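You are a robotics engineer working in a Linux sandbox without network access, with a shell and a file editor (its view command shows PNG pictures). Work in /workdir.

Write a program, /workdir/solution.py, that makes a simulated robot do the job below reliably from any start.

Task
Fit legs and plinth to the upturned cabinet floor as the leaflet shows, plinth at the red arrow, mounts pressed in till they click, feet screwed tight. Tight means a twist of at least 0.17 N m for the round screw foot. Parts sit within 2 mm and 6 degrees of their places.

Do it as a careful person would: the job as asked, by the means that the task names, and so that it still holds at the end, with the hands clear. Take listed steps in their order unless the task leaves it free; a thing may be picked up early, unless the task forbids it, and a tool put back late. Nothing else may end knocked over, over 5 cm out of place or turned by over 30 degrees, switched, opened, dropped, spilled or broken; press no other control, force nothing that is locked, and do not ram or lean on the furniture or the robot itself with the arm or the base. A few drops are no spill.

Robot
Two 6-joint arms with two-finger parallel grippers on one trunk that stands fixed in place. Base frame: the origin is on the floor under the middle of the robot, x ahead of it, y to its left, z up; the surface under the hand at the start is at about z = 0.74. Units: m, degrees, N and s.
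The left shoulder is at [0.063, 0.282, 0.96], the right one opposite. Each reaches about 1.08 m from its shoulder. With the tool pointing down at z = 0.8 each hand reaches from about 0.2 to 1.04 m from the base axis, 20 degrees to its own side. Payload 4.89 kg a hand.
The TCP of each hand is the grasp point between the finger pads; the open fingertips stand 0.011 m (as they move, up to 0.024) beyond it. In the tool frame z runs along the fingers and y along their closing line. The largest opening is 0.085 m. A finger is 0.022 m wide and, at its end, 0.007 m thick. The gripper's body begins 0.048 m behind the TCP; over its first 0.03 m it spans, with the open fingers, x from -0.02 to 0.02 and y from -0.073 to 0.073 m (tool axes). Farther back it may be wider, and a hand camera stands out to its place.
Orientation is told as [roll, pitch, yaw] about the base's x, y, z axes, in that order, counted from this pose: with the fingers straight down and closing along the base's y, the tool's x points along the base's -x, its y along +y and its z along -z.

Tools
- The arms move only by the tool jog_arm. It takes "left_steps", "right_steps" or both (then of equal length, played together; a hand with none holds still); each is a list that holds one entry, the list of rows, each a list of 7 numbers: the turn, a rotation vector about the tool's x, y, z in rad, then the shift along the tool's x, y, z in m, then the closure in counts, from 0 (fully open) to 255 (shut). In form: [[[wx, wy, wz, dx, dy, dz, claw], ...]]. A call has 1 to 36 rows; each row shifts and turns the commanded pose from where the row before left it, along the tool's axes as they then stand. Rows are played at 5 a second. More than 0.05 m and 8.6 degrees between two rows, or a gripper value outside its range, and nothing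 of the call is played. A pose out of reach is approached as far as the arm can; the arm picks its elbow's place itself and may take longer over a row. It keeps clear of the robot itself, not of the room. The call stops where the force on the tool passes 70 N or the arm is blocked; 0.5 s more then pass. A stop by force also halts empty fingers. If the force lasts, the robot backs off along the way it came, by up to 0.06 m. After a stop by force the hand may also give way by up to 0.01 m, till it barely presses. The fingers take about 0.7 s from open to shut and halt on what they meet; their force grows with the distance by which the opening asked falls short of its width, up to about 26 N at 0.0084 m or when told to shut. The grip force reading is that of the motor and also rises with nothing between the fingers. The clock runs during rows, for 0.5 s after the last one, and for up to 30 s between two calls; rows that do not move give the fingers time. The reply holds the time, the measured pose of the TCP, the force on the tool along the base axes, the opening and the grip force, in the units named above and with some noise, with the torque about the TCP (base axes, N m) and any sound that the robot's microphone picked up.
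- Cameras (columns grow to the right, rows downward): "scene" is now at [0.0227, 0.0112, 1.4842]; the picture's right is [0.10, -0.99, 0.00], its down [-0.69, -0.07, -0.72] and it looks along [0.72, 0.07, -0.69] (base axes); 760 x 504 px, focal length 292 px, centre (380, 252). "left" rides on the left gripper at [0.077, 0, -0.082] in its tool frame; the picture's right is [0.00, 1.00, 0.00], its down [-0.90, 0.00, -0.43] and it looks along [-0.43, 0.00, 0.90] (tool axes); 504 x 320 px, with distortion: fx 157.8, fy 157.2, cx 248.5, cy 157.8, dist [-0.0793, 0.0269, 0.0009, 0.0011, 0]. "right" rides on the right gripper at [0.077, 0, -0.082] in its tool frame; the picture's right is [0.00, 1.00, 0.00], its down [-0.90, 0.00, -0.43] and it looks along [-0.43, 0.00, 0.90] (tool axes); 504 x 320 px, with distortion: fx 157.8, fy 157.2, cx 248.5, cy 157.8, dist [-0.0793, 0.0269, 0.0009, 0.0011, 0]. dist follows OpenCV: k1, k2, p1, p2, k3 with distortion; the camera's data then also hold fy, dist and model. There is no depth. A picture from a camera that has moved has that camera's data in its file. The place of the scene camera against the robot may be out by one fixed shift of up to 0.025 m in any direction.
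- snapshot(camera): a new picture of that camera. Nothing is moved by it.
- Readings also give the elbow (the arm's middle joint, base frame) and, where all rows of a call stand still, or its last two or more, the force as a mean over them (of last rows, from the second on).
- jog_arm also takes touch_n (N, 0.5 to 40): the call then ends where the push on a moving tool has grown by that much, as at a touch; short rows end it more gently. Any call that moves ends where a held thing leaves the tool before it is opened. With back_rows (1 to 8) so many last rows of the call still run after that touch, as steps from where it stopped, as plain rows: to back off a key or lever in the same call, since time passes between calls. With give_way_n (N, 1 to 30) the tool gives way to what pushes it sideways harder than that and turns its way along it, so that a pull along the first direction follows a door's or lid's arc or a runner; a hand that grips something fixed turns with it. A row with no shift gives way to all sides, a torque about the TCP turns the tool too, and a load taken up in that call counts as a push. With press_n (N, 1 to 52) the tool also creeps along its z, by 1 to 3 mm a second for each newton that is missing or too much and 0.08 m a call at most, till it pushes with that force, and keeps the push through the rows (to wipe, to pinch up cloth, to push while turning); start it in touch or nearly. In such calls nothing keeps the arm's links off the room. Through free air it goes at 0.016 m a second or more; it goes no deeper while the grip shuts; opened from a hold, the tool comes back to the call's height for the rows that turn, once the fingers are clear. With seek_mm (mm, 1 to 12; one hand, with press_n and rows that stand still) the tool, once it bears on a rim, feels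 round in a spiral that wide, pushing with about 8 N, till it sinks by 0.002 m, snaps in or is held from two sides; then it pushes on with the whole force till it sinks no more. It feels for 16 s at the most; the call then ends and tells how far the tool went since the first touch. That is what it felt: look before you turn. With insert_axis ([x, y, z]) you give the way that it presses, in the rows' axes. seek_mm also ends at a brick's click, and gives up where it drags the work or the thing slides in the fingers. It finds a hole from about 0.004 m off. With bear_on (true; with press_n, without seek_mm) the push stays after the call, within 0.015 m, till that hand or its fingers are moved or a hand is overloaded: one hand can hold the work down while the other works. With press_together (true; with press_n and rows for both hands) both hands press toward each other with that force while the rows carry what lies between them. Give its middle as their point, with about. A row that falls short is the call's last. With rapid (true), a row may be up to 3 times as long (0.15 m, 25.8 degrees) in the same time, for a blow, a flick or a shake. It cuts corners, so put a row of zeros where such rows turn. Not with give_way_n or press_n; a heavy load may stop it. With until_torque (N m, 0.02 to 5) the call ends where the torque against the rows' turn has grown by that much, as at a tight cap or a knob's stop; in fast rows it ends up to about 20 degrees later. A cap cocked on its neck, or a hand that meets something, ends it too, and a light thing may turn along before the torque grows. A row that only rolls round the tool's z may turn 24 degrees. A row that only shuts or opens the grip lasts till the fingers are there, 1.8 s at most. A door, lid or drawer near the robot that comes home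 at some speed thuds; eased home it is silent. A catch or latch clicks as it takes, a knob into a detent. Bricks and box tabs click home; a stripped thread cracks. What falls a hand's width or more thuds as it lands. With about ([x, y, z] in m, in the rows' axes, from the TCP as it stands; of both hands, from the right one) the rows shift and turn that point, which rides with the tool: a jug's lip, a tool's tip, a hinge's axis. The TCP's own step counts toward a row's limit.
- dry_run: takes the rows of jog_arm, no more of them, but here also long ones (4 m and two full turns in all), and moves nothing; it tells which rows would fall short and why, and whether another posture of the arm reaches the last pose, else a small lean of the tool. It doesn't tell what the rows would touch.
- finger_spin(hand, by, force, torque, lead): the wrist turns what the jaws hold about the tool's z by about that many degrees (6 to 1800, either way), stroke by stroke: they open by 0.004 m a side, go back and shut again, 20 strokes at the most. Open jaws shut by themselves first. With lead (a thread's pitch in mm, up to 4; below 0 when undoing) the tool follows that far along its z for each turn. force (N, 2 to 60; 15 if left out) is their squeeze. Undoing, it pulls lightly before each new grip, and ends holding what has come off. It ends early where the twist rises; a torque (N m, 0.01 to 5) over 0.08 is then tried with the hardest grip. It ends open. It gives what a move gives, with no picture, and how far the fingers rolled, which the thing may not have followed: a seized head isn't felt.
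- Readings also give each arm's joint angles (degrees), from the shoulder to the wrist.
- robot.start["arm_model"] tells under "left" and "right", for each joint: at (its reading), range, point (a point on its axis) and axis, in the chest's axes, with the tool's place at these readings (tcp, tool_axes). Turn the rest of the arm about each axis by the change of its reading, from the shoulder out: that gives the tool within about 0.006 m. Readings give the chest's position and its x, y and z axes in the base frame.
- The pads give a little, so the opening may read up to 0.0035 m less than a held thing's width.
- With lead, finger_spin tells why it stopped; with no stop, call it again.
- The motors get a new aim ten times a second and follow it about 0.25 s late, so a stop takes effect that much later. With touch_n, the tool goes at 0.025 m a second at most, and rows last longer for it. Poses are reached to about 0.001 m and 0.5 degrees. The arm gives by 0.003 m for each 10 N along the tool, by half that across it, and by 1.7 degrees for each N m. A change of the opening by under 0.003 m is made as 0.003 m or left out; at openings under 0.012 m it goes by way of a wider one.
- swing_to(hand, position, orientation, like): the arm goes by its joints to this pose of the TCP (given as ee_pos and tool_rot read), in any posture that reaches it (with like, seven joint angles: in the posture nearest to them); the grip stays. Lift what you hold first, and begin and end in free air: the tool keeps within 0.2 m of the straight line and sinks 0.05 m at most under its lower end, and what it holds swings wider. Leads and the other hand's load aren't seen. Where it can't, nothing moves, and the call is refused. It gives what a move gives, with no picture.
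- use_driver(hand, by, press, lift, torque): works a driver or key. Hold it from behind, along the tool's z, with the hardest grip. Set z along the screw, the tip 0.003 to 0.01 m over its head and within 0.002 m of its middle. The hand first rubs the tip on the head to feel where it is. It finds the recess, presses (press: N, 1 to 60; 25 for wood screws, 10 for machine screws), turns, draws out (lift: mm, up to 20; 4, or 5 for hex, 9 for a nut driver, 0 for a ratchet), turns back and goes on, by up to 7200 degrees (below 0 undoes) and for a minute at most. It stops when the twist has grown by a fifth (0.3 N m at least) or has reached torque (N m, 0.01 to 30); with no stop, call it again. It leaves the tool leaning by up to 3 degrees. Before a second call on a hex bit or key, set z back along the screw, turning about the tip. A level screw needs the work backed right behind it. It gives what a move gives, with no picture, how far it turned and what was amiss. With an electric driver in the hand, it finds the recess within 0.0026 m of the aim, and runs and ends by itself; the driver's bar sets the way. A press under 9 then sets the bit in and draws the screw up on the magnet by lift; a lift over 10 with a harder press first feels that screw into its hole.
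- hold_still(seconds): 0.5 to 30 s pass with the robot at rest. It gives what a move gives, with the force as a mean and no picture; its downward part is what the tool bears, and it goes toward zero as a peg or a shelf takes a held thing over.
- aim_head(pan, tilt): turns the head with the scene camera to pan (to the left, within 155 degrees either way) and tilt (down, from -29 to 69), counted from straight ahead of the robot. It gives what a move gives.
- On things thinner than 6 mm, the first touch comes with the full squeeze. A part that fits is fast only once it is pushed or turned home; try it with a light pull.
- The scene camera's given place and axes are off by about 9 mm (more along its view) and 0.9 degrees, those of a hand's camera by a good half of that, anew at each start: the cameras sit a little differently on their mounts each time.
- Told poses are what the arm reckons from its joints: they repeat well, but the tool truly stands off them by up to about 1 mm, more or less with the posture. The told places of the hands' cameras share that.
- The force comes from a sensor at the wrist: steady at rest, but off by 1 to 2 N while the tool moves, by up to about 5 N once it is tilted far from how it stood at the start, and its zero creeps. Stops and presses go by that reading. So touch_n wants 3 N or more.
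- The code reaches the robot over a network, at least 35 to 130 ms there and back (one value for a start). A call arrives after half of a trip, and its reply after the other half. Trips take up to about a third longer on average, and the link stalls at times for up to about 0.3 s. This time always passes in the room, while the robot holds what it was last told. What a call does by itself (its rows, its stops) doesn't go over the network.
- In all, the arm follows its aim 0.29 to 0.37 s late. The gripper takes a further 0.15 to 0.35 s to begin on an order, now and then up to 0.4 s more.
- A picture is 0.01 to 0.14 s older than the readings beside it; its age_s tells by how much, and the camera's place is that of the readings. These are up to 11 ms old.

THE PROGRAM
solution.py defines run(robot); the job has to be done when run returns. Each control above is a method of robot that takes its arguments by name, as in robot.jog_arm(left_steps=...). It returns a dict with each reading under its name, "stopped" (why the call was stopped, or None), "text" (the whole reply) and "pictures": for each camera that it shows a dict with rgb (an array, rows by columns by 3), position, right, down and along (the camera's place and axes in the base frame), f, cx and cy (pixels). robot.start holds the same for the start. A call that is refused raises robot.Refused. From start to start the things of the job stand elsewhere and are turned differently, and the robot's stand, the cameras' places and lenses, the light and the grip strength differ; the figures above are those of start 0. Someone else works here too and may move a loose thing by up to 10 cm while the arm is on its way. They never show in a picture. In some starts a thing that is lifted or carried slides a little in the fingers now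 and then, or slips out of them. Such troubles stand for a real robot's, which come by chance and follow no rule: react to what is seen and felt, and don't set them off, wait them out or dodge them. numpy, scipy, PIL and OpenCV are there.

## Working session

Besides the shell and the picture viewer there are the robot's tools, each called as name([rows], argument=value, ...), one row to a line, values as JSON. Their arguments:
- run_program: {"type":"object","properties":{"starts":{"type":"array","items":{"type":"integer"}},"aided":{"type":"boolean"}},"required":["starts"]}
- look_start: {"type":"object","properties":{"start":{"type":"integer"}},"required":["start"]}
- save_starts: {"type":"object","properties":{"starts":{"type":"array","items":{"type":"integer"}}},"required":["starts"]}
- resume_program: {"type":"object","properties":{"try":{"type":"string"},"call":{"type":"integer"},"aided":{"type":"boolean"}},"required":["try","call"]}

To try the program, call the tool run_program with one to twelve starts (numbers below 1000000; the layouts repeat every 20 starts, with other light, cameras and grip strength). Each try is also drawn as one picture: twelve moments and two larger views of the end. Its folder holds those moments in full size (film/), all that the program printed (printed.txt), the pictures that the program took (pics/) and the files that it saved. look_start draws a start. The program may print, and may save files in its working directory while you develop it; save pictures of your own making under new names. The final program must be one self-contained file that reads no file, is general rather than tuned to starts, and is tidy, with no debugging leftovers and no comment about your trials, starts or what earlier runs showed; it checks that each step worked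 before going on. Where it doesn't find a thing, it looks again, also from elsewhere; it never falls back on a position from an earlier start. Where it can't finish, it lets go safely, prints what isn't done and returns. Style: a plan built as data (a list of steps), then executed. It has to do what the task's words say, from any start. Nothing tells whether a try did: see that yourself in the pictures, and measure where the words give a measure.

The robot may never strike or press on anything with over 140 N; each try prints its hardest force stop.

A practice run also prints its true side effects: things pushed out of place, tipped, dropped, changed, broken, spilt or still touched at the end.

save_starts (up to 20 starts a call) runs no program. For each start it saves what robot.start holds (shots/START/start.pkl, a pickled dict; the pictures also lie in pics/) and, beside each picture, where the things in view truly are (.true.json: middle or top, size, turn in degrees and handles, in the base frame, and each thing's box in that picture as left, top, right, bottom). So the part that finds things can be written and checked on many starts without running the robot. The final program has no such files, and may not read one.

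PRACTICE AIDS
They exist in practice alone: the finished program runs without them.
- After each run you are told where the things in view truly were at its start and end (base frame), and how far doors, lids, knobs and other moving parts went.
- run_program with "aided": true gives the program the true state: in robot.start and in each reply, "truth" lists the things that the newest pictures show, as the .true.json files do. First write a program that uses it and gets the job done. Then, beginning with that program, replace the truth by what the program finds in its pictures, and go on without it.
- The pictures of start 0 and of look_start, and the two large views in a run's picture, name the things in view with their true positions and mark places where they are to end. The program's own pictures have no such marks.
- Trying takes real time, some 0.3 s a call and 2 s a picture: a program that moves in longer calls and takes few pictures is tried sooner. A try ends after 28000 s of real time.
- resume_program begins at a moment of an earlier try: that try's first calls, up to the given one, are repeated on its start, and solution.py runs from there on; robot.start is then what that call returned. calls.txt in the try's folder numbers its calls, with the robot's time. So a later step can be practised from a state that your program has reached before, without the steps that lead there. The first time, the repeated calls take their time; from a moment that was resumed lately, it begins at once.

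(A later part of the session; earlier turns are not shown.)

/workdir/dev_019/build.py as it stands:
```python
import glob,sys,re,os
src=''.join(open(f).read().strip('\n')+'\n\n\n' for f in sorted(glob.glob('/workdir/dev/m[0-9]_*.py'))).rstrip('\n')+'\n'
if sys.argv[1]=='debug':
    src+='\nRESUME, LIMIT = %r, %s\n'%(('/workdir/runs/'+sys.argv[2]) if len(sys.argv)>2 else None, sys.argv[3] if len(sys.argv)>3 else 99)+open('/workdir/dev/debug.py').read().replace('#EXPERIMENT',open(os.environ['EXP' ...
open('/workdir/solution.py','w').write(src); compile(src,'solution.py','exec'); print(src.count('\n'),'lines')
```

View /tmp/a.png

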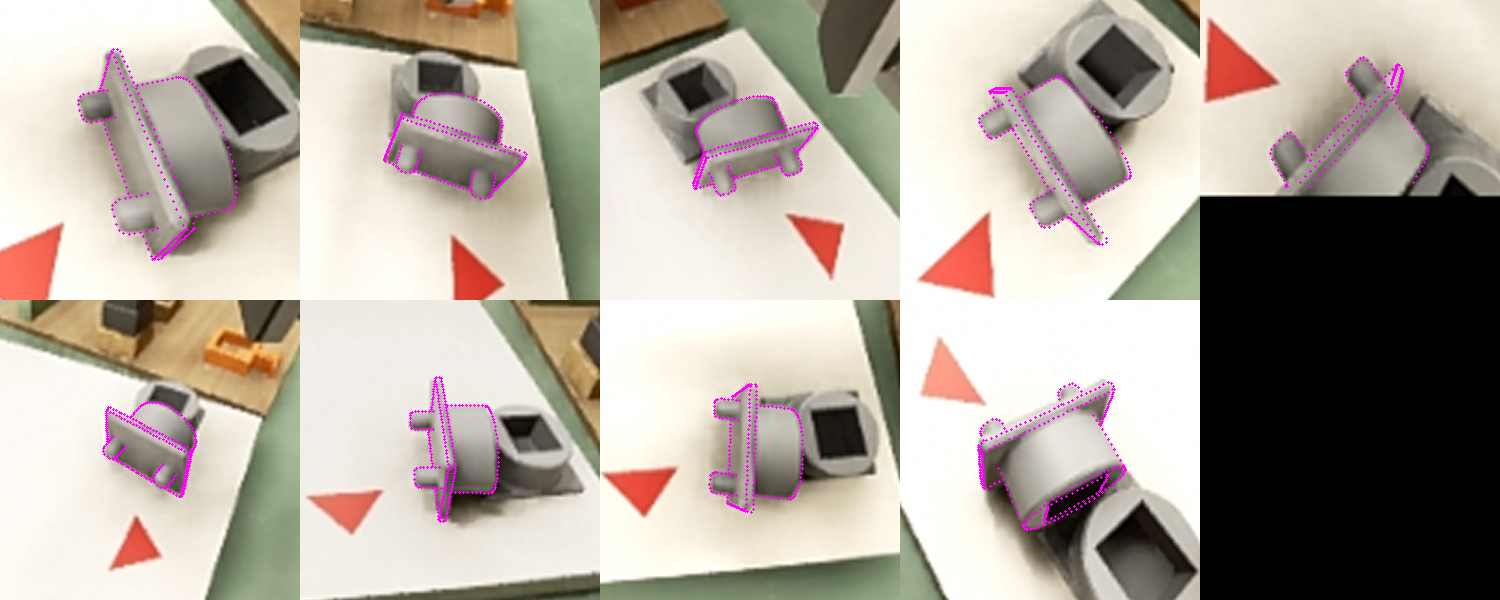

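```bash
cd /workdir; wc -l dev/m*.py dev/debug.py dev/lib.py dev/build.py; cat dev/m0_head.py dev/m1_shapes.py
```

```text
    93 dev/m0_head.py
   212 dev/m1_shapes.py
   396 dev/m2_vision.py
   164 dev/m3_find.py
   205 dev/m4_arm.py
   121 dev/m5_bench.py
   160 dev/m6_grasps.py
   573 dev/m7_job.py
    37 dev/m8_plan.py
    12 dev/mont.py
   137 dev/debug.py
    75 dev/lib.py
     5 dev/build.py
  2190 total
"""Fits mounts, legs, catches, feet, plinth and vent to the upturned cabinet floor.

Poses are 4 x 4 matrices in metres; shapes are given in millimetres.
"""
import collections
import functools
import itertools

import cv2
import numpy as np
from scipy import ndimage
from scipy.optimize import linear_sum_assignment
from scipy.spatial.distance import cdist
from scipy.spatial.transform import Rotation

cv2.setNumThreads(1)

MM = 0.001
TABLE_Z = 0.74
FLOOR_Z = TABLE_Z + 0.02
UP = np.array([0.0, 0.0, 1.0])
norm = np.linalg.norm
inv = np.linalg.inv


class Trouble(Exception):
    """A step did not work out."""


# ---------------------------------------------------------------- geometry

def shift(x=0.0, y=0.0, z=0.0):
    T = np.eye(4)
    T[:3, 3] = x, y, z
    return T


def twist(rotvec):
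    T = np.eye(4)
    T[:3, :3] = cv2.Rodrigues(np.asarray(rotvec, float))[0]
    return T


def turn(axis, degrees):
    return twist(np.eye(3)["xyz".index(axis)] * np.radians(degrees))


def rotvec_of(T):
    return Rotation.from_matrix(T[:3, :3]).as_rotvec()


def apply(T, points):
    return points @ T[:3, :3].T + T[:3, 3]


def placed(T, position):
    """The orientation of T at another position."""
    T = T.copy()
    T[:3, 3] = position
    return T


def unit(v):
    return v / (norm(v, axis=-1, keepdims=True) + 1e-12)


def angle(a, b):
    return np.degrees(np.arccos(np.clip(unit(a) @ unit(b), -1, 1)))


def apart(A, B):
    """Distance in metres and angle in degrees between two poses."""
    cosine = ((A[:3, :3] * B[:3, :3]).sum() - 1) / 2
    return norm(A[:3, 3] - B[:3, 3]), np.degrees(np.arccos(np.clip(cosine, -1, 1)))


def between(A, B, fraction):
    T = A @ twist(rotvec_of(inv(A) @ B) * fraction)
    return placed(T, A[:3, 3] + (B[:3, 3] - A[:3, 3]) * fraction)


def lifted(poses, height):
    return shift(z=height) @ poses


def backed(tools, distance):
    """The tool poses drawn back along their fingers."""
    return tools @ shift(z=-distance)


def heading(T):
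    return np.degrees(np.arctan2(T[1, 0], T[0, 0]))


# ------------------------------------------------------------------ shapes

DARK, GREY, ORANGE, GREEN, WHITE, WOOD, SHINY = range(7)


class Solid:
    """A convex piece, square or round: rings (z, half x[, half y]) stacked about a point (x, y).

    A hole is only a dark patch with a rim, on the level of its last ring.
    """

    def __init__(self, tone, rings, sides=4, at=(0, 0), hole=False, pose=np.eye(4)):
        self.tone, self.hole, self.round = tone, hole, sides > 4
        z, rx, ry = np.array([(r[0], r[1], r[-1]) for r in rings]).T * MM
        around = (np.arange(sides) + 0.5) * 2 * np.pi / sides
        grow = 2 / (1 + np.cos(np.pi / sides)) if self.round else np.sqrt(2)
        self.frame = pose @ shift(at[0] * MM, at[1] * MM, (z[0] + z[-1]) / 2)
        self.half = np.array([rx.max(), ry.max(), (z[-1] - z[0]) / 2])
        V = apply(self.frame, np.dstack([np.outer(rx, grow * np.cos(around)), np.outer(ry, grow * np.sin(around)),
                                         np.outer(z - (z[0] + z[-1]) / 2, np.ones(sides))]))
        W = np.roll(V, -1, 1)
        walls = unit(np.cross(unit(W - V)[:-1], unit(V[1:] - V[:-1])))
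        lid = np.tile(pose[:3, 2], (1, sides, 1))
        faces = np.concatenate([-lid, walls, lid])
        self.corners = V.reshape(-1, 3)
        self.normals = np.vstack([walls.reshape(-1, 3), -lid[0, 0], lid[0, 0]])
        self.offsets = (self.corners @ self.normals.T).max(0)
        if hole:
            self.edges = np.stack([V[-1], W[-1], lid[0], lid[0]], 1)
        else:
            self.edges = np.vstack([np.stack([V, W, faces[:-1], faces[1:]], 2).reshape(-1, 4, 3),
                                    np.stack([V[:-1], V[1:], np.roll(walls, 1, 1), walls], 2).reshape(-1, 4, 3)])

    def holds(self, points):
        return (points @ self.normals.T < self.offsets).all(1)

    def distance(self, points):
        """Signed distance of points from the box or cylinder round this piece."""
        q = np.abs((points - self.frame[:3, 3]) @ self.frame[:3, :3])
        if self.round:
            q[..., 0], q[..., 1] = np.hypot(q[..., 0], q[..., 1]), -1
        q -= self.half
        return norm(np.maximum(q, 0), axis=-1) + np.minimum(q.max(-1), 0)

    def crossings(self, points, rays):
        """Where the lines through the points enter and leave this piece, in lengths of their rays."""
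        slope = rays @ self.normals.T + 1e-15
        t = (self.offsets - points @ self.normals.T) / slope
        return np.where(slope < 0, t, -np.inf).max(1), np.where(slope > 0, t, np.inf).min(1)

    def skin(self, pitch, rng):
        """Points spread over the surface, with their normals."""
        x, y, z = self.half
        count = int(8 * (x * y + y * z + z * x) / pitch ** 2) + 12
        rays = (unit(rng.normal(size=(count, 3))) * self.half) @ self.frame[:3, :3].T
        reach = (self.offsets - self.normals @ self.frame[:3, 3]) / np.maximum(rays @ self.normals.T, 1e-12)
        return self.frame[:3, 3] + rays * reach.min(1)[:, None], self.normals[reach.argmin(1)]


def box(tone, xs, ys, zs, **more):
    half = (abs(xs[1] - xs[0]) / 2, abs(ys[1] - ys[0]) / 2)
    return Solid(tone, [(zs[0], *half), (zs[1], *half)], at=(np.mean(xs), np.mean(ys)), **more)


def square_ring(tone, at, outer, inner, zs):
    (x, y), (ox, oy), (ix, iy) = at, outer, inner
    return ([box(tone, (x - ox, x + ox), (y + s * iy, y + s * oy), zs) for s in (1, -1)]
            + [box(tone, (x + s * ix, x + s * ox), (y - iy, y + iy), zs) for s in (1, -1)])


class Shape:
    """A rigid thing: its pieces, sample points on its edges and its surface, and the ways it can rest.

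    rests are turns (about x, about y) out of the upright pose; symmetry counts the turns about z that look alike.
    """

    def __init__(self, name, solids, symmetry=1, rests=((0, 0),), pitch=2 * MM):
        self.name, self.symmetry, self.tone = name, symmetry, solids[0].tone
        self.solids = [s for s in solids if not s.hole]
        self.rests = [turn("x", a) @ turn("y", b) for a, b in rests]
        self.corners = np.vstack([s.corners for s in self.solids])
        self.middle = (self.corners.max(0) + self.corners.min(0)) / 2
        self.radius = norm(self.corners - self.middle, axis=1).max()
        self.aspects = {}
        edges, skins, rng = [], [], np.random.default_rng(0)
        for solid in solids:
            others = [s for s in self.solids if s is not solid]
            counts = np.maximum(1, np.round(norm(solid.edges[:, 1] - solid.edges[:, 0], axis=1) / pitch)).astype(int)
            start, end, n1, n2 = np.repeat(solid.edges, counts, 0).transpose(1, 0, 2)
            points = start + (end - start) * np.concatenate([(np.arange(c) + 0.5) / c for c in counts])[:, None]
            keep = np.ones(len(points), bool)
            for other, side in itertools.product(others, (0.3 * MM, -0.3 * MM)):
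                if other.tone == solid.tone and not solid.hole:
                    keep &= ~other.holds(points + side * unit(n1 - n2))
            sharp = ((n1 * n2).sum(1) < 0.5) | solid.hole
            edges.append([a[keep] for a in (points, unit(end - start), n1, n2, sharp, keep * solid.tone)])
            points, normals = solid.skin(2 * pitch, rng)
            keep = normals @ solid.frame[:3, 2] > 0.9 if solid.hole else np.ones(len(points), bool)
            for other in solids:
                if other is not solid and not solid.hole:
                    keep &= ~other.holds(points + normals * (-0.2 * MM if other.hole else 0.2 * MM))
            skins.append([a[keep] for a in (points, normals, keep * solid.tone)])
        self.points, self.tangents, self.n1, self.n2, self.sharp, self.edge_tones = map(np.concatenate, zip(*edges))
        self.skin, self.skin_normals, self.skin_tones = map(np.concatenate, zip(*skins))

    def distance(self, points):
        return np.min([s.distance(points) for s in self.solids], 0)

    def blocking(self, points, eye):
        """For each point: whether this shape lies before it, and whether behind it, as seen from eye."""
        before, behind = np.zeros((2, len(points)), bool)
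        for solid in self.solids:
            enter, leave = solid.crossings(points, eye - points)
            before |= (enter < leave) & (leave > 0.002) & (enter < 1)
            behind |= (enter < leave) & (leave <= 0.002)
        return before, behind

    def aspect(self, eye):
        """What shows from eye: edge samples, which of them lie on the outline, and surface samples."""
        rays = eye - self.points
        front1, front2 = (rays * self.n1).sum(1) > 0, (rays * self.n2).sum(1) > 0
        edges = np.flatnonzero((front1 ^ front2) | (front1 & self.sharp))
        skin = np.flatnonzero((unit(eye - self.skin) * self.skin_normals).sum(1) > 0.2)
        probes = np.vstack([self.points[edges] + 0.1 * MM * (self.n1 + self.n2)[edges],
                            self.skin[skin] + 0.2 * MM * self.skin_normals[skin]])
        before, behind = self.blocking(probes, eye)
        outline = (front1 ^ front2)[edges] & ~behind[:len(edges)]
        return edges[~before[:len(edges)]], outline[~before[:len(edges)]], skin[~before[len(edges):]]

    def rough_aspect(self, eye):
        """A few samples of the aspect from about that direction, always equally many."""
        key = tuple(np.round(unit(eye - self.middle) * 4.5).astype(int))
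        if key not in self.aspects:
            edges, outline, skin = self.aspect(self.middle + unit(np.array(key) + 0.01) * 0.3)
            self.aspects[key] = [a[np.linspace(0, len(a) - 1, n).astype(int)]
                                 for a, n in ((edges, 48), (edges[outline], 16), (skin, 20))]
        return self.aspects[key]

    def alike(self, pose):
        """The poses that look the same as this one."""
        return [pose @ turn("z", 360 * k / self.symmetry) for k in range(self.symmetry)]


# The floor's origin is the middle of its upper face; its arrow points along -y.
SITES = [(x, y) for y in (-78, 92) for x in (-98, 98)]
HOLES = np.array([(x + dx, y, 0) for x, y in SITES for dx in (-18, 18)]) * MM
FLOOR = Shape("floor", [
    box(WHITE, (-140, 140), (-140, 140), (-20, 0)),
    *[Solid(DARK, [(-1, 4.9), (0, 4.9)], 20, hole[:2] / MM, hole=True) for hole in HOLES],
], pitch=8 * MM)

MOUNT = Shape("mount", [
    box(GREY, (-27.8, 27.8), (-22.9, 22.9), (0.4, 3.4)),
    Solid(GREY, [(3, 21.4), (24.8, 21.4)], 32),
    Solid(DARK, [(24, 12.3), (24.8, 12.3)], hole=True),
    *[Solid(GREY, [(-11.8, 3.7), (-10.3, 4.8), (1, 4.8)], 10, (x, 0)) for x in (-18, 18)],
], 2, [(0, 0), (28, 0), (53, 0), (96, 0), (0, 15), (0, 29), (15, 15), (-15, 15), (0, 100), (180, 0), (140, 0)])

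LEG = Shape("leg", [
    Solid(DARK, [(-19.8, 9.9), (-16.8, 12), (1, 12)]),
    box(DARK, (-16.7, 16.7), (-16.7, 16.7), (0, 22)),
    Solid(DARK, [(21, 13.9), (58, 13.9), (61, 12.1)]),
    Solid(DARK, [(60, 9.1), (61, 9.1)], 24, hole=True),
], 4, [(0, 0), (90, 0), (78, 0), (102, 0), (180, 0)])

CATCH = Shape("catch", [
    *square_ring(ORANGE, (0, 0), (19.3, 19.3), (14.2, 14.2), (0, 15.8)),
    box(ORANGE, (-5.2, 5.2), (-36, -19), (0.1, 14.4)),
    box(ORANGE, (-10.9, 10.9), (-39.4, -35.4), (0, 14)),
], 1, [(0, 0), (14, 0), (-14, 0), (0, 18), (0, -18), (0, 90), (0, -90), (-90, 0)])

FOOT = Shape("foot", [
    Solid(DARK, [(0.3, 25.4), (11.4, 25.4)], 32),
    Solid(DARK, [(-24, 7), (-22, 8.6), (1, 8.6)], 16),
], 36, [(0, 0), (28, 0), (53, 0), (75, 0), (100, 0), (180, 0)])

PLINTH = Shape("plinth", [
    box(GREEN, (-139.6, 139.6), (-8, 8), (0, 54)),
    *[box(GREEN, (s * 58.4, s * 139.6), (-8, 8), (54, 97.8)) for s in (1, -1)],
    *[box(DARK, (x + a, x + b), (8, 16.8), (z, 71.6))
      for x in (-98, 98) for a, b, z in ((-16.9, -5.7, 42), (5.7, 16.9, 42), (-5.7, 5.7, 66))],
], 1, [(0, 0), (90, 0), (-97, 0)], 3 * MM)

VENT = Shape("vent", [
    box(DARK, (-58, 58), (-8.5, 8.5), (0, 44)),
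    *[box(SHINY, (-64.8, 64.8), (s * 8.5, s * 10.9), (-6, 44)) for s in (1, -1)],
    *[box(DARK, (s * 3.3, s * 52.6), (z - 1.7, z + 1.7), (10, 10.9), hole=True, pose=turn("z", yaw) @ turn("x", 90))
      for s in (1, -1) for z in (7, 32.5) for yaw in (0, 180)],
], 2, [(0, 0), (90, 0), (180, 0)], 3 * MM)


def tray(half_y, legs, feet, mounts, pad, pins):
    """A tray with the nests that its parts come in; its origin is the middle of its upper face."""
    solids = [box(WOOD, (-137.5, 137.5), (-half_y, half_y), (-9, 0)), Solid(WOOD, [(0, 13), (5, 13)], at=pad)]
    solids += [Solid(WOOD, [(0, 3, 7), (10, 3, 7)], at=at) for at in pins]
    for spots, (x, y), height in ((legs, (20.3, 20.3), 19.3), (feet, (18, 18), 23), (mounts, (14, 32), 11.3)):
        for at in spots:
            solids += [Solid(WOOD, [(0, x, y), (height, x, y)], at=at),
                       Solid(DARK, [(height - 1, x - 8, y - 8), (height, x - 8, y - 8)], at=at, hole=True)]
    return Shape("tray", solids, pitch=5 * MM)


TRAYS = [tray(139.5, [(96, 108), (0, -96)], [(0, 98), (0, 4)], [(-98, 100), (-98, 8)], (-90, -90),
              itertools.product((83, 113), (8, -87))),
         tray(145, [(0, 120), (0, 52)], [(0, -26), (0, -112)], [(-98, -10), (-98, -104)], (-90, 90),
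              itertools.product((86, 110), (60, -60)))]

# The leaflet's origin is the middle of its lower edge; it leans back toward +x.
LEAFLET = Shape("leaflet", [box(WHITE, (0, 2), (-210, 210), (0, 290), pose=turn("y", 20))], pitch=8 * MM)

SUPPORTS = {s: s.solids[0] for s in (FLOOR, *TRAYS)} | {LEAFLET: box(WHITE, (0, 150), (-210, 210), (-20, 290), pose=turn("y", 20))}
```

```bash
cd /workdir; cat dev/m2_vision.py
```

```text
# ------------------------------------------------------------------ vision

LEVELS = (0, 9 * MM, 20 * MM)  # the table, a tray, the floor


def ramp(x, low, high):
    return np.clip((x - low) / (high - low), 0, 1)


def fingertip(gap):
    """How far the fingertips stand beyond the TCP at this opening."""
    return np.sqrt(0.0575 ** 2 - (gap / 2 - 0.0055) ** 2) - 0.033


class View:
    """One picture, its corrected camera, and the colour and edge maps drawn from it.

    hands lists the hands in it as (told tool pose, opening); frame takes told places to the ones worked with.
    Views that are given one and the same error share a camera whose place is mended as shapes are fitted to them.
    """

    def __init__(self, picture, offset=np.zeros(6), white=np.ones(3), hands=(), frame=np.eye(4), error=None):
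        self.picture, self.white, self.hands, self.frame, self.error = picture, white, hands, frame, error
        self.told = np.eye(4)
        self.told[:3] = np.column_stack([picture[k] for k in ("right", "down", "along", "position")])
        self.focal = np.array([picture["f"], picture.get("fy", picture["f"])])
        self.centre = np.array([picture["cx"], picture["cy"]])
        self.dist = np.array(picture.get("dist", np.zeros(5)), float)
        self.size = np.array(picture["rgb"].shape[1::-1])
        self.correct(offset)

    def correct(self, offset):
        self.pose = self.frame @ self.told @ shift(*offset[:3]) @ twist(offset[3:])

    @property
    def eye(self):
        return self.pose[:3, 3] if self.error is None else apply(self.pose, self.error)

    def project(self, points):
        c = (points - self.eye) @ self.pose[:3, :3]
        depth = np.maximum(c[..., 2], 0.005)
        x, y = np.clip(c[..., 0] / depth, -4, 4), np.clip(c[..., 1] / depth, -4, 4)
        k1, k2, p1, p2, k3 = self.dist
        r = x * x + y * y
        bulge = np.maximum(1 + r * (k1 + r * (k2 + r * k3)), 0.6)
        bent = np.stack([x * bulge + 2 * p1 * x * y + p2 * (r + 2 * x * x),
                         y * bulge + 2 * p2 * x * y + p1 * (r + 2 * y * y)], -1)
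        return bent * self.focal + self.centre

    def slopes(self, points):
        """Pixels of the points, and the pixels that each moves by per metre along the base axes."""
        pixels = self.project(points[..., None, :] + np.vstack([np.zeros(3), np.eye(3) * 1e-5]))
        return pixels[..., 0, :], (pixels[..., 1:, :] - pixels[..., :1, :]) / 1e-5

    def on_level(self, pixels, z):
        rays = cv2.undistortPoints(((pixels - self.centre) / self.focal)[:, None], np.eye(3), self.dist)[:, 0]
        rays = np.column_stack([rays, np.ones(len(rays))]) @ self.pose[:3, :3].T
        return self.eye + rays * (z - self.eye[2]) / rays[:, 2:]

    def index(self, pixels):
        """Flat indices into the maps; pixels outside the picture fall on its blanked border."""
        u = np.clip(pixels + 0.5, 0, self.size - 1).astype(np.int32)
        return u[..., 1] * self.size[0] + u[..., 0]

    def free(self):
        """1 where the picture shows the room, 0 on its border and on the hands."""
        mask = np.zeros(self.size[::-1], np.uint8)
        mask[2:-2, 2:-2] = 1
        for tool, gap in self.hands:
            half, tip = gap / 2, fingertip(gap)
            blocks = [((-0.0115, 0.0115), (half, half + 0.008), (tip - 0.04, tip)),
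                      ((-0.0125, 0.0125), (half, half + 0.013), (tip - 0.04, tip - 0.018)),
                      ((-0.02, 0.02), (half + 0.003, half + 0.034), (-0.06, tip - 0.036)),
                      ((-0.02, 0.02), (0, 0.075), (-0.075, -0.055))]
            for block, side in itertools.product(blocks, (1, -1)):
                corners = np.array(list(itertools.product(*block))) * (1, side, 1)
                pixels = np.clip(self.project(apply(self.frame @ tool, corners)), -3000, 3000).round().astype(np.int32)
                cv2.fillConvexPoly(mask, cv2.convexHull(pixels), 0)
            mask = cv2.erode(mask, np.ones((3, 3), np.uint8))
        return mask.ravel()

    def colours(self):
        """Brightness and two colour differences, after white balance."""
        r, g, b = cv2.split(self.picture["rgb"] / self.white.astype(np.float32))
        return np.dstack([(r + g + b) / 3, 1.2 * (r - g), 1.2 * (b - g)])

    def tones(self):
        """For each tone, how well each pixel fits it (0 to 255)."""
        rgb = cv2.GaussianBlur(self.picture["rgb"] / self.white.astype(np.float32), (0, 0), 0.7).reshape(-1, 3)
        red, blue = np.log((rgb[:, ::2] + 18) / (rgb[:, 1:2] + 18)).T
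        greenness, warmth, light = -(red + blue) / 2, red - blue, rgb.mean(1)
        bench = (greenness > 0.07) & (red < -0.06) & (self.free > 0)
        level, tint = (np.median(light[bench]), np.median(greenness[bench])) if bench.sum() > 1500 else (120, 0.15)
        light = light / np.clip(level, 80, 200)
        green = ramp(greenness, 0.35 * tint, 0.7 * tint) * ramp(-red, 0, 0.05)
        warm = ramp(warmth, 0.12, 0.3)
        plain = (1 - green) * (1 - warm)
        glaring = ramp(red + 0.45 * blue, 0, 0.05) * ramp(red, 0.1, 0.15) * ramp(light, 0.8, 1)
        orange = np.maximum(ramp(red + 0.25 * np.minimum(light, 1), 0.5, 0.65), 0.7 * glaring)
        dark = (1 - ramp(light, 0.42, 0.7)) * np.maximum(plain, 1 - ramp(light, 0.12, 0.25))
        maps = [dark, plain * ramp(light, 0.15, 0.45) * (1 - ramp(light, 1.45, 1.7)), orange, green,
                plain * ramp(light, 0.9, 1.15), warm * (1 - orange), 0.7 + 0 * light]
        return (np.array(maps) * 255).astype(np.uint8) * self.free

    def grain(self):
        """Edge strength (up to 1) with twice the edge normal's angle, as a complex number for each pixel."""
        smooth = cv2.GaussianBlur(self.colours, (0, 0), 0.8)
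        dx, dy = cv2.Sobel(smooth, -1, 1, 0) / 8, cv2.Sobel(smooth, -1, 0, 1) / 8
        tensor = np.dstack([(dx * dx - dy * dy).sum(2), 2 * (dx * dy).sum(2)])
        tensor /= norm(tensor, axis=2, keepdims=True) + 16
        return cv2.GaussianBlur(tensor, (0, 0), 0.8).view(np.complex64).ravel() * self.free


class Part:
    """A thing on the bench: its shape, its pose, and how well that matched the pictures."""

    def __init__(self, shape, pose, score=0.0):
        self.shape, self.pose, self.score = shape, pose, score
        self.tries = collections.Counter()

    @property
    def middle(self):
        return apply(self.pose, self.shape.middle)

    @property
    def bounds(self):
        corners = apply(self.pose, self.shape.corners)
        return corners.min(0), corners.max(0)

    def distance(self, points):
        return self.shape.distance((points - self.pose[:3, 3]) @ self.pose[:3, :3])


def visible(shape, pose, view, others):
    """The shape's aspect in a view, less what the fingers and the other parts hide."""
    edges, outline, skin = shape.aspect(apply(inv(pose), view.eye))
    points = apply(pose, np.vstack([shape.points[edges], shape.skin[skin]]))
    keep = view.free[view.index(view.project(points))] > 0
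    middle = apply(pose, shape.middle)
    sight = unit(view.eye - middle)
    for other in others:
        offset = other.middle - middle
        if norm(offset - sight * max(offset @ sight, 0)) < shape.radius + other.shape.radius:
            back = inv(other.pose)
            keep &= ~other.shape.blocking(apply(back, points), apply(back, view.eye))[0]
    return edges[keep[:len(edges)]], outline[keep[:len(edges)]], skin[keep[len(edges):]]


def edge_normals(shape, edges, rotation, slopes):
    """Picture normals of the edge samples, pointing outward on the outline."""
    along = ((shape.tangents[edges] @ rotation)[..., None] * slopes).sum(-2)
    normals = unit(along[..., ::-1] * (-1, 1))
    outward = (((shape.n1 + shape.n2)[edges] @ rotation)[..., None] * slopes).sum(-2)
    return normals * np.where((normals * outward).sum(-1, keepdims=True) < 0, -1, 1)


def find_edges(view, pixels, normals, tones, reach):
    """The best edge within reach pixels along each normal: its offset and how much to trust it.

    Where a tone is given (not SHINY), the edge should have that tone on its inner side.
    """
    steps = np.arange(-reach - 1.5, reach + 1.6, 0.5)
    lines = pixels[:, None] + normals[:, None] * steps[:, None]
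    profile = sum(cv2.remap(view.colours, (lines + k * normals[:, None, ::-1] * (-1, 1)).astype(np.float32), None,
                            cv2.INTER_CUBIC if reach <= 2 else cv2.INTER_LINEAR) for k in (-1, 0, 1)) / 3
    rise = norm(profile[:, 4:] - profile[:, :-4], axis=2)
    before, peak, after = rise[:, :-2], rise[:, 1:-1], rise[:, 2:]
    index = view.index(lines)
    member = view.tones[tones[:, None], index] / 255
    fitting = np.where((tones == SHINY)[:, None], 1, 0.3 + 0.7 * member[:, :-6] * (1 - 0.6 * member[:, 6:]))
    worth = ((peak >= before) & (peak > after)) * peak / (peak + 12) * fitting * view.free[index[:, 6:]]
    best = np.arange(len(pixels)), (worth * np.exp(-(steps[3:-3] / reach) ** 2)).argmax(1)
    fine = 0.25 * (before - after)[best] / np.minimum((before - 2 * peak + after)[best], -1e-6)
    return steps[3:-3][best[1]] + np.clip(fine, -0.5, 0.5), worth[best] * peak[best] / (peak[best] + 15)


def refine(shape, pose, views, others=(), reaches=(4, 3, 2, 2), slack=(9, 9, 9, 20, 20, 20)):
    """Pulls a pose onto the edges in the views; slack (mm, degrees) is how far it may be off along and about the axes."""
    spread = np.r_[np.array(slack[:3]) * MM, np.radians(slack[3:]), np.full(3, 1.5 * MM)]
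    first, error = Part(shape, pose), next((v.error for v in views if v.error is not None), np.zeros(3))
    for count, reach in enumerate(reaches):
        if count % 2 == 0:
            aspects = [visible(shape, pose, view, others) for view in views]
        middle, rows = apply(pose, shape.middle), []
        for view, (edges, outline, _) in zip(views, aspects):
            if len(edges) > 8:
                points = apply(pose, shape.points[edges])
                pixels, slopes = view.slopes(points)
                normals = edge_normals(shape, edges, pose[:3, :3].T, slopes)
                push = (slopes * normals[:, None]).sum(2)
                found = find_edges(view, pixels, normals, np.where(outline, shape.edge_tones[edges], SHINY), reach)
                rows.append(np.column_stack([push, np.cross(points - middle, push),
                                             -push @ view.pose[:3, :3] * (view.error is not None), *found]))
        if not rows:
            break
        rows = np.vstack(rows)
        J, offsets, trust = rows[:, :9] * spread, rows[:, 9], rows[:, 10]
        drift, step = np.r_[middle - first.middle, rotvec_of(pose @ inv(first.pose)), error] / spread, np.zeros(9)
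        for _ in range(4):
            weights = trust / (1 + ((offsets - J @ step) / (0.35 * reach)) ** 2) / max(reach - 1, 1)
            step = np.linalg.solve((J.T * weights) @ J + np.eye(9), J.T @ (weights * offsets) - drift)
        step *= spread
        pose = shift(*(middle + step[:3])) @ twist(step[3:6]) @ shift(*-middle) @ pose
        error += step[6:]
    return pose


def match(shape, pose, views, others=()):
    """How well a pose fits the views, from 0 to 1: edges in place, the right tone inside, another tone outside."""
    sums, counts = np.zeros(4), np.full(4, 5.0)
    for view in views:
        edges, outline, skin = visible(shape, pose, view, others)
        if len(edges) > 8:
            pixels, slopes = view.slopes(apply(pose, shape.points[edges]))
            normals = edge_normals(shape, edges, pose[:3, :3].T, slopes)
            offsets, trust = find_edges(view, pixels, normals, np.full(len(edges), SHINY), 2)
            aligned = (view.grain[view.index(pixels)] * (normals @ (1, -1j)) ** 2).real
            hits = np.exp(-(offsets / 0.9) ** 2) * ramp(trust, 0.03, 0.3) * ramp(aligned, -0.1, 0.15)
            tones, spots = shape.skin_tones[skin], view.index(view.project(apply(pose, shape.skin[skin])))
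            beside = view.index(pixels + 2.5 * normals)[outline]
            outside = view.tones[shape.edge_tones[edges][outline], beside] / 255
            outside *= 1 - view.tones[WHITE, beside] / 255 * (shape.tone == GREY)
            brackets = view.tones[DARK:GREY + 1, spots[tones == DARK]].max(0) / 255
            terms = hits, view.tones[tones, spots] / 255, 1 - outside, brackets - 0.4
            sums += [t.sum() for t in terms]
            counts += [len(t) for t in terms]
    edge, inside, outside, brackets = sums / counts
    return edge * (0.2 + 0.8 * inside) * (0.85 + 0.8 * brackets if shape is PLINTH else 0.6 + 0.4 * outside)


def scan(shape, poses, moves, views, count, spacing):
    """The few of the poses that fit the views best, each shifted by the best of the moves, spacing degrees apart."""
    R, origins = poses[:, :3, :3].transpose(0, 2, 1), poses[:, :3, 3]
    scores = np.zeros((len(poses), len(moves)))
    for view in views:
        eyes = (R @ (view.eye - origins)[..., None])[..., 0]
        edges, outline, skin = map(np.array, zip(*map(shape.rough_aspect, eyes)))
        slopes = view.slopes((shape.middle @ R + origins).mean(0))[1]
        offsets = np.round(moves @ slopes).astype(np.int32) @ np.array([1, view.size[0]], np.int32)

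        def lookup(maps, points, nudge=0.0, layer=0):
            index = view.index(view.project(points @ R + origins[:, None]) + nudge) + layer * len(view.free)
            return maps.take(index.astype(np.int32)[..., None] + offsets, mode="clip")

        phases = (edge_normals(shape, edges, R, slopes) @ (1, -1j)).astype(np.complex64) ** 2
        scores += (phases[:, None] @ lookup(view.grain, shape.points[edges]))[:, 0].real / edges.shape[1]
        scores += lookup(view.tones, shape.skin[skin], 0, shape.skin_tones[skin]).mean(1, np.float32) * 0.5 / 255
        nudge = 3 * edge_normals(shape, outline, R, slopes)
        scores -= lookup(view.tones, shape.points[outline], nudge, shape.tone).mean(1, np.float32) * 0.2 / 255
    found = []
    for k in np.argsort(-scores.max(1))[:30]:
        pose = shift(*moves[scores[k].argmax()]) @ poses[k]
        if len(found) < count and all(apart(pose, twin)[1] > spacing for p in found for twin in shape.alike(p)):
            found.append(pose)
    return found


def guesses(shape, spot, views, spread=12 * MM, count=4):
    """The best few of many rough poses near a spot: each way of resting, at every heading, on each level."""
    turns = [turn("z", yaw) @ rest for rest in shape.rests
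             for yaw in np.arange(0, 360 / shape.symmetry if abs(rest[2, 2]) > 0.99 else 360, 15)]
    poses = [placed(T, np.r_[(spot - apply(T, shape.middle))[:2], TABLE_Z - apply(T, shape.corners)[:, 2].min()]) for T in turns]
    steps = np.linspace(-spread, spread, 7)
    return scan(shape, np.array(poses), np.array(list(itertools.product(steps, steps, LEVELS))), views, count, 20)


def slips(shape, grip, views):
    """The best few of the rough poses that a part may have slid and tipped to between the pads."""
    poses = [turn("y", pitch) @ twin for twin in twins(shape, grip) for pitch in range(-44, 45, 4)]
    moves = np.array(list(itertools.product(range(-18, 19, 2), [0], range(-10, 31, 2)))) * MM
    return scan(shape, np.array(poses), moves, views, 3, 7)


def twins(shape, pose):
    """This pose and the ones that are easily mistaken for it."""
    flips = {s: shift(z=z * MM) @ turn("x", 180) for s, z in ((VENT, 38), (LEG, 41), (FOOT, 11.7))} | {PLINTH: turn("z", 180)}
    return [pose, pose @ flips[shape]] if shape in flips else [pose]


def credit(shape, pose, others):
    """Less than 1 for a pose that would lie sunk in the table, the floor, a tray or the leaflet."""
    points = apply(pose, shape.skin)
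    gaps = [SUPPORTS[p.shape].distance(apply(inv(p.pose), points)) for p in others if p.shape in SUPPORTS]
    return 1 - 0.5 * ramp(-np.min([points[:, 2] - TABLE_Z, *gaps]), 3 * MM, 7 * MM) if gaps else 1


def best_views(views, point, count):
    """The nearest views that show the surroundings of a point."""
    around = point + np.vstack([np.eye(3), -np.eye(3)]) * 0.02
    showing = [v for v in views if v.free[v.index(v.project(around))].sum() >= 5]
    return sorted(showing, key=lambda v: norm(v.eye - point))[:count]


def best_fit(shape, poses, views, others=(), slack=(9, 9, 9, 20, 20, 20)):
    """The part that comes of refining the most promising of several rough poses."""
    def score(pose):
        return match(shape, pose, views, others) * credit(shape, pose, others)

    best = max((refine(shape, pose, views, others, (4, 3, 2, 2), slack) for pose in poses), key=score)
    best = refine(shape, best, views, others, (2, 2, 1.5, 1), slack)
    return Part(shape, best, score(best))


def levelled(foot, views, others):
    """A foot is taken to be level if that fits nearly as well, as its tilt hardly shows from above."""
    disc = FOOT.solids[0].frame[:3, 3]
    level = best_fit(FOOT, twins(FOOT, shift(*(apply(foot.pose, disc) - disc))), views, others, (9, 9, 9, 0.3, 0.3, 1))
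    return level if level.score > 0.72 * foot.score else foot


def plan_grid(centre, half_x, half_y, z, pitch):
    x, y = np.meshgrid(np.arange(-half_x, half_x, pitch), np.arange(-half_y, half_y, pitch), indexing="ij")
    return np.dstack([x + centre[0], y + centre[1], np.full_like(x, z)])


def peaks(scores, width, least):
    """Indices of the local maxima above least, best first."""
    found = np.argwhere((scores == ndimage.maximum_filter(scores, width)) & (scores > least))
    return sorted(map(tuple, found), key=lambda k: -scores[k])


def covered(view, *clouds):
    """Which pixels lie within the outline of one of the clouds of points."""
    mask = np.zeros(view.size[::-1], np.uint8)
    for cloud in clouds:
        cv2.fillConvexPoly(mask, cv2.convexHull(view.project(cloud).round().astype(np.int32)), 1)
    return mask.ravel() > 0


def unexplained(view, tone, known):
    """How well each pixel fits a tone, and whether it shows anything but the known things; known begins with the floor."""
    floor, *parts = [apply(p.pose, p.shape.points) for p in known if p.shape not in TRAYS]
    top = covered(view, floor[floor[:, 2] > FLOOR_Z - MM])
    telling = (view.free > 0) & ~covered(view, *parts) & (top | ~covered(view, floor))
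    fit, light, top = view.tones[tone] / 255, view.colours[..., 0].ravel(), top & telling
    if tone == GREY and top.any():
        fit[top] *= ramp(light[top] / (np.median(light[top]) + 1), 0.9, 0.75)
    return fit, telling


def blobs(views, tone, centre, reach, known):
    """Spots within reach (x, y) of centre where the views agree on a small lump of this tone that is not yet known."""
    grids = np.array([plan_grid(centre, *reach, TABLE_Z + h * MM, 5 * MM) for h in (17, 30, 43, 65)])
    votes, voters = np.zeros((2, *grids.shape[:3]), np.float32)
    for view in views:
        index = view.index(view.project(grids))
        fit, telling = unexplained(view, tone, known)
        weight = telling[index] * ramp(norm(grids - view.eye, axis=-1), 0.6, 0.35)
        votes += weight * fit[index]
        voters += weight
    share = (votes / (voters + 0.3)) ** 2
    lumps = (ndimage.gaussian_filter(share, (0, 2, 2)) - ndimage.gaussian_filter(share, (0, 7, 7))).max(0)
    return [grids[1][k] for k in peaks(lumps, 7, 0.05)]


def outline_guesses(shape, views, centre, reach, count=3):
    """Rough poses of a long shape: where the rim of its top matches the edges that the views agree on."""
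    found = []
    for rest, level in itertools.product(shape.rests, LEVELS):
        points, tangents = apply(rest, shape.points), shape.tangents @ rest[:3, :3].T
        low, high = points[:, 2].min(), points[:, 2].max()
        rim = (points[:, 2] > high - 3 * MM) & (np.abs(tangents[:, 2]) < 0.3)
        grid = plan_grid(centre, *reach, TABLE_Z + level + high - low, 4 * MM)
        votes, voters = np.zeros(grid.shape[:2], np.complex64), 0.5
        for view in views:
            pixels = view.project(grid)
            index = view.index(pixels)
            across, along = (np.gradient(pixels, axis=k) @ (1, 1j) for k in (0, 1))
            grain = view.grain[index]
            normal = np.exp(-0.5j * np.angle(grain))
            weight = view.free[index] * ramp(norm(grid - view.eye, axis=-1), 0.6, 0.35)
            votes += weight * np.abs(grain) * np.exp(2j * np.angle((normal * across).real + 1j * (normal * along).real))
            voters += weight
        spectrum = np.fft.fft2((votes / voters).astype(np.complex64))
        for yaw in range(0, 360 if shape.symmetry == 1 or abs(rest[2, 2]) < 0.5 else 180, 4):
            spin = np.exp(1j * np.radians(yaw))
            cells = points[rim, :2] @ (1, 1j) * spin / (4 * MM)
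            stencil = np.zeros(grid.shape[:2], np.complex64)
            np.add.at(stencil, (cells.real.round().astype(int), cells.imag.round().astype(int)),
                      -(tangents[rim, :2] @ (1, 1j) * spin) ** 2 / rim.sum())
            scores = np.fft.ifft2(spectrum * np.fft.fft2(stencil).conj()).real
            k = np.unravel_index(scores.argmax(), scores.shape)
            found.append((scores[k], placed(turn("z", yaw) @ rest, grid[k] - UP * high)))
    poses = []
    for _, pose in sorted(found, key=lambda f: -f[0]):
        if len(poses) < count and all(apart(pose, p)[0] > 0.02 or apart(pose, p)[1] > 15 for p in poses):
            poses.append(pose)
    return poses
```

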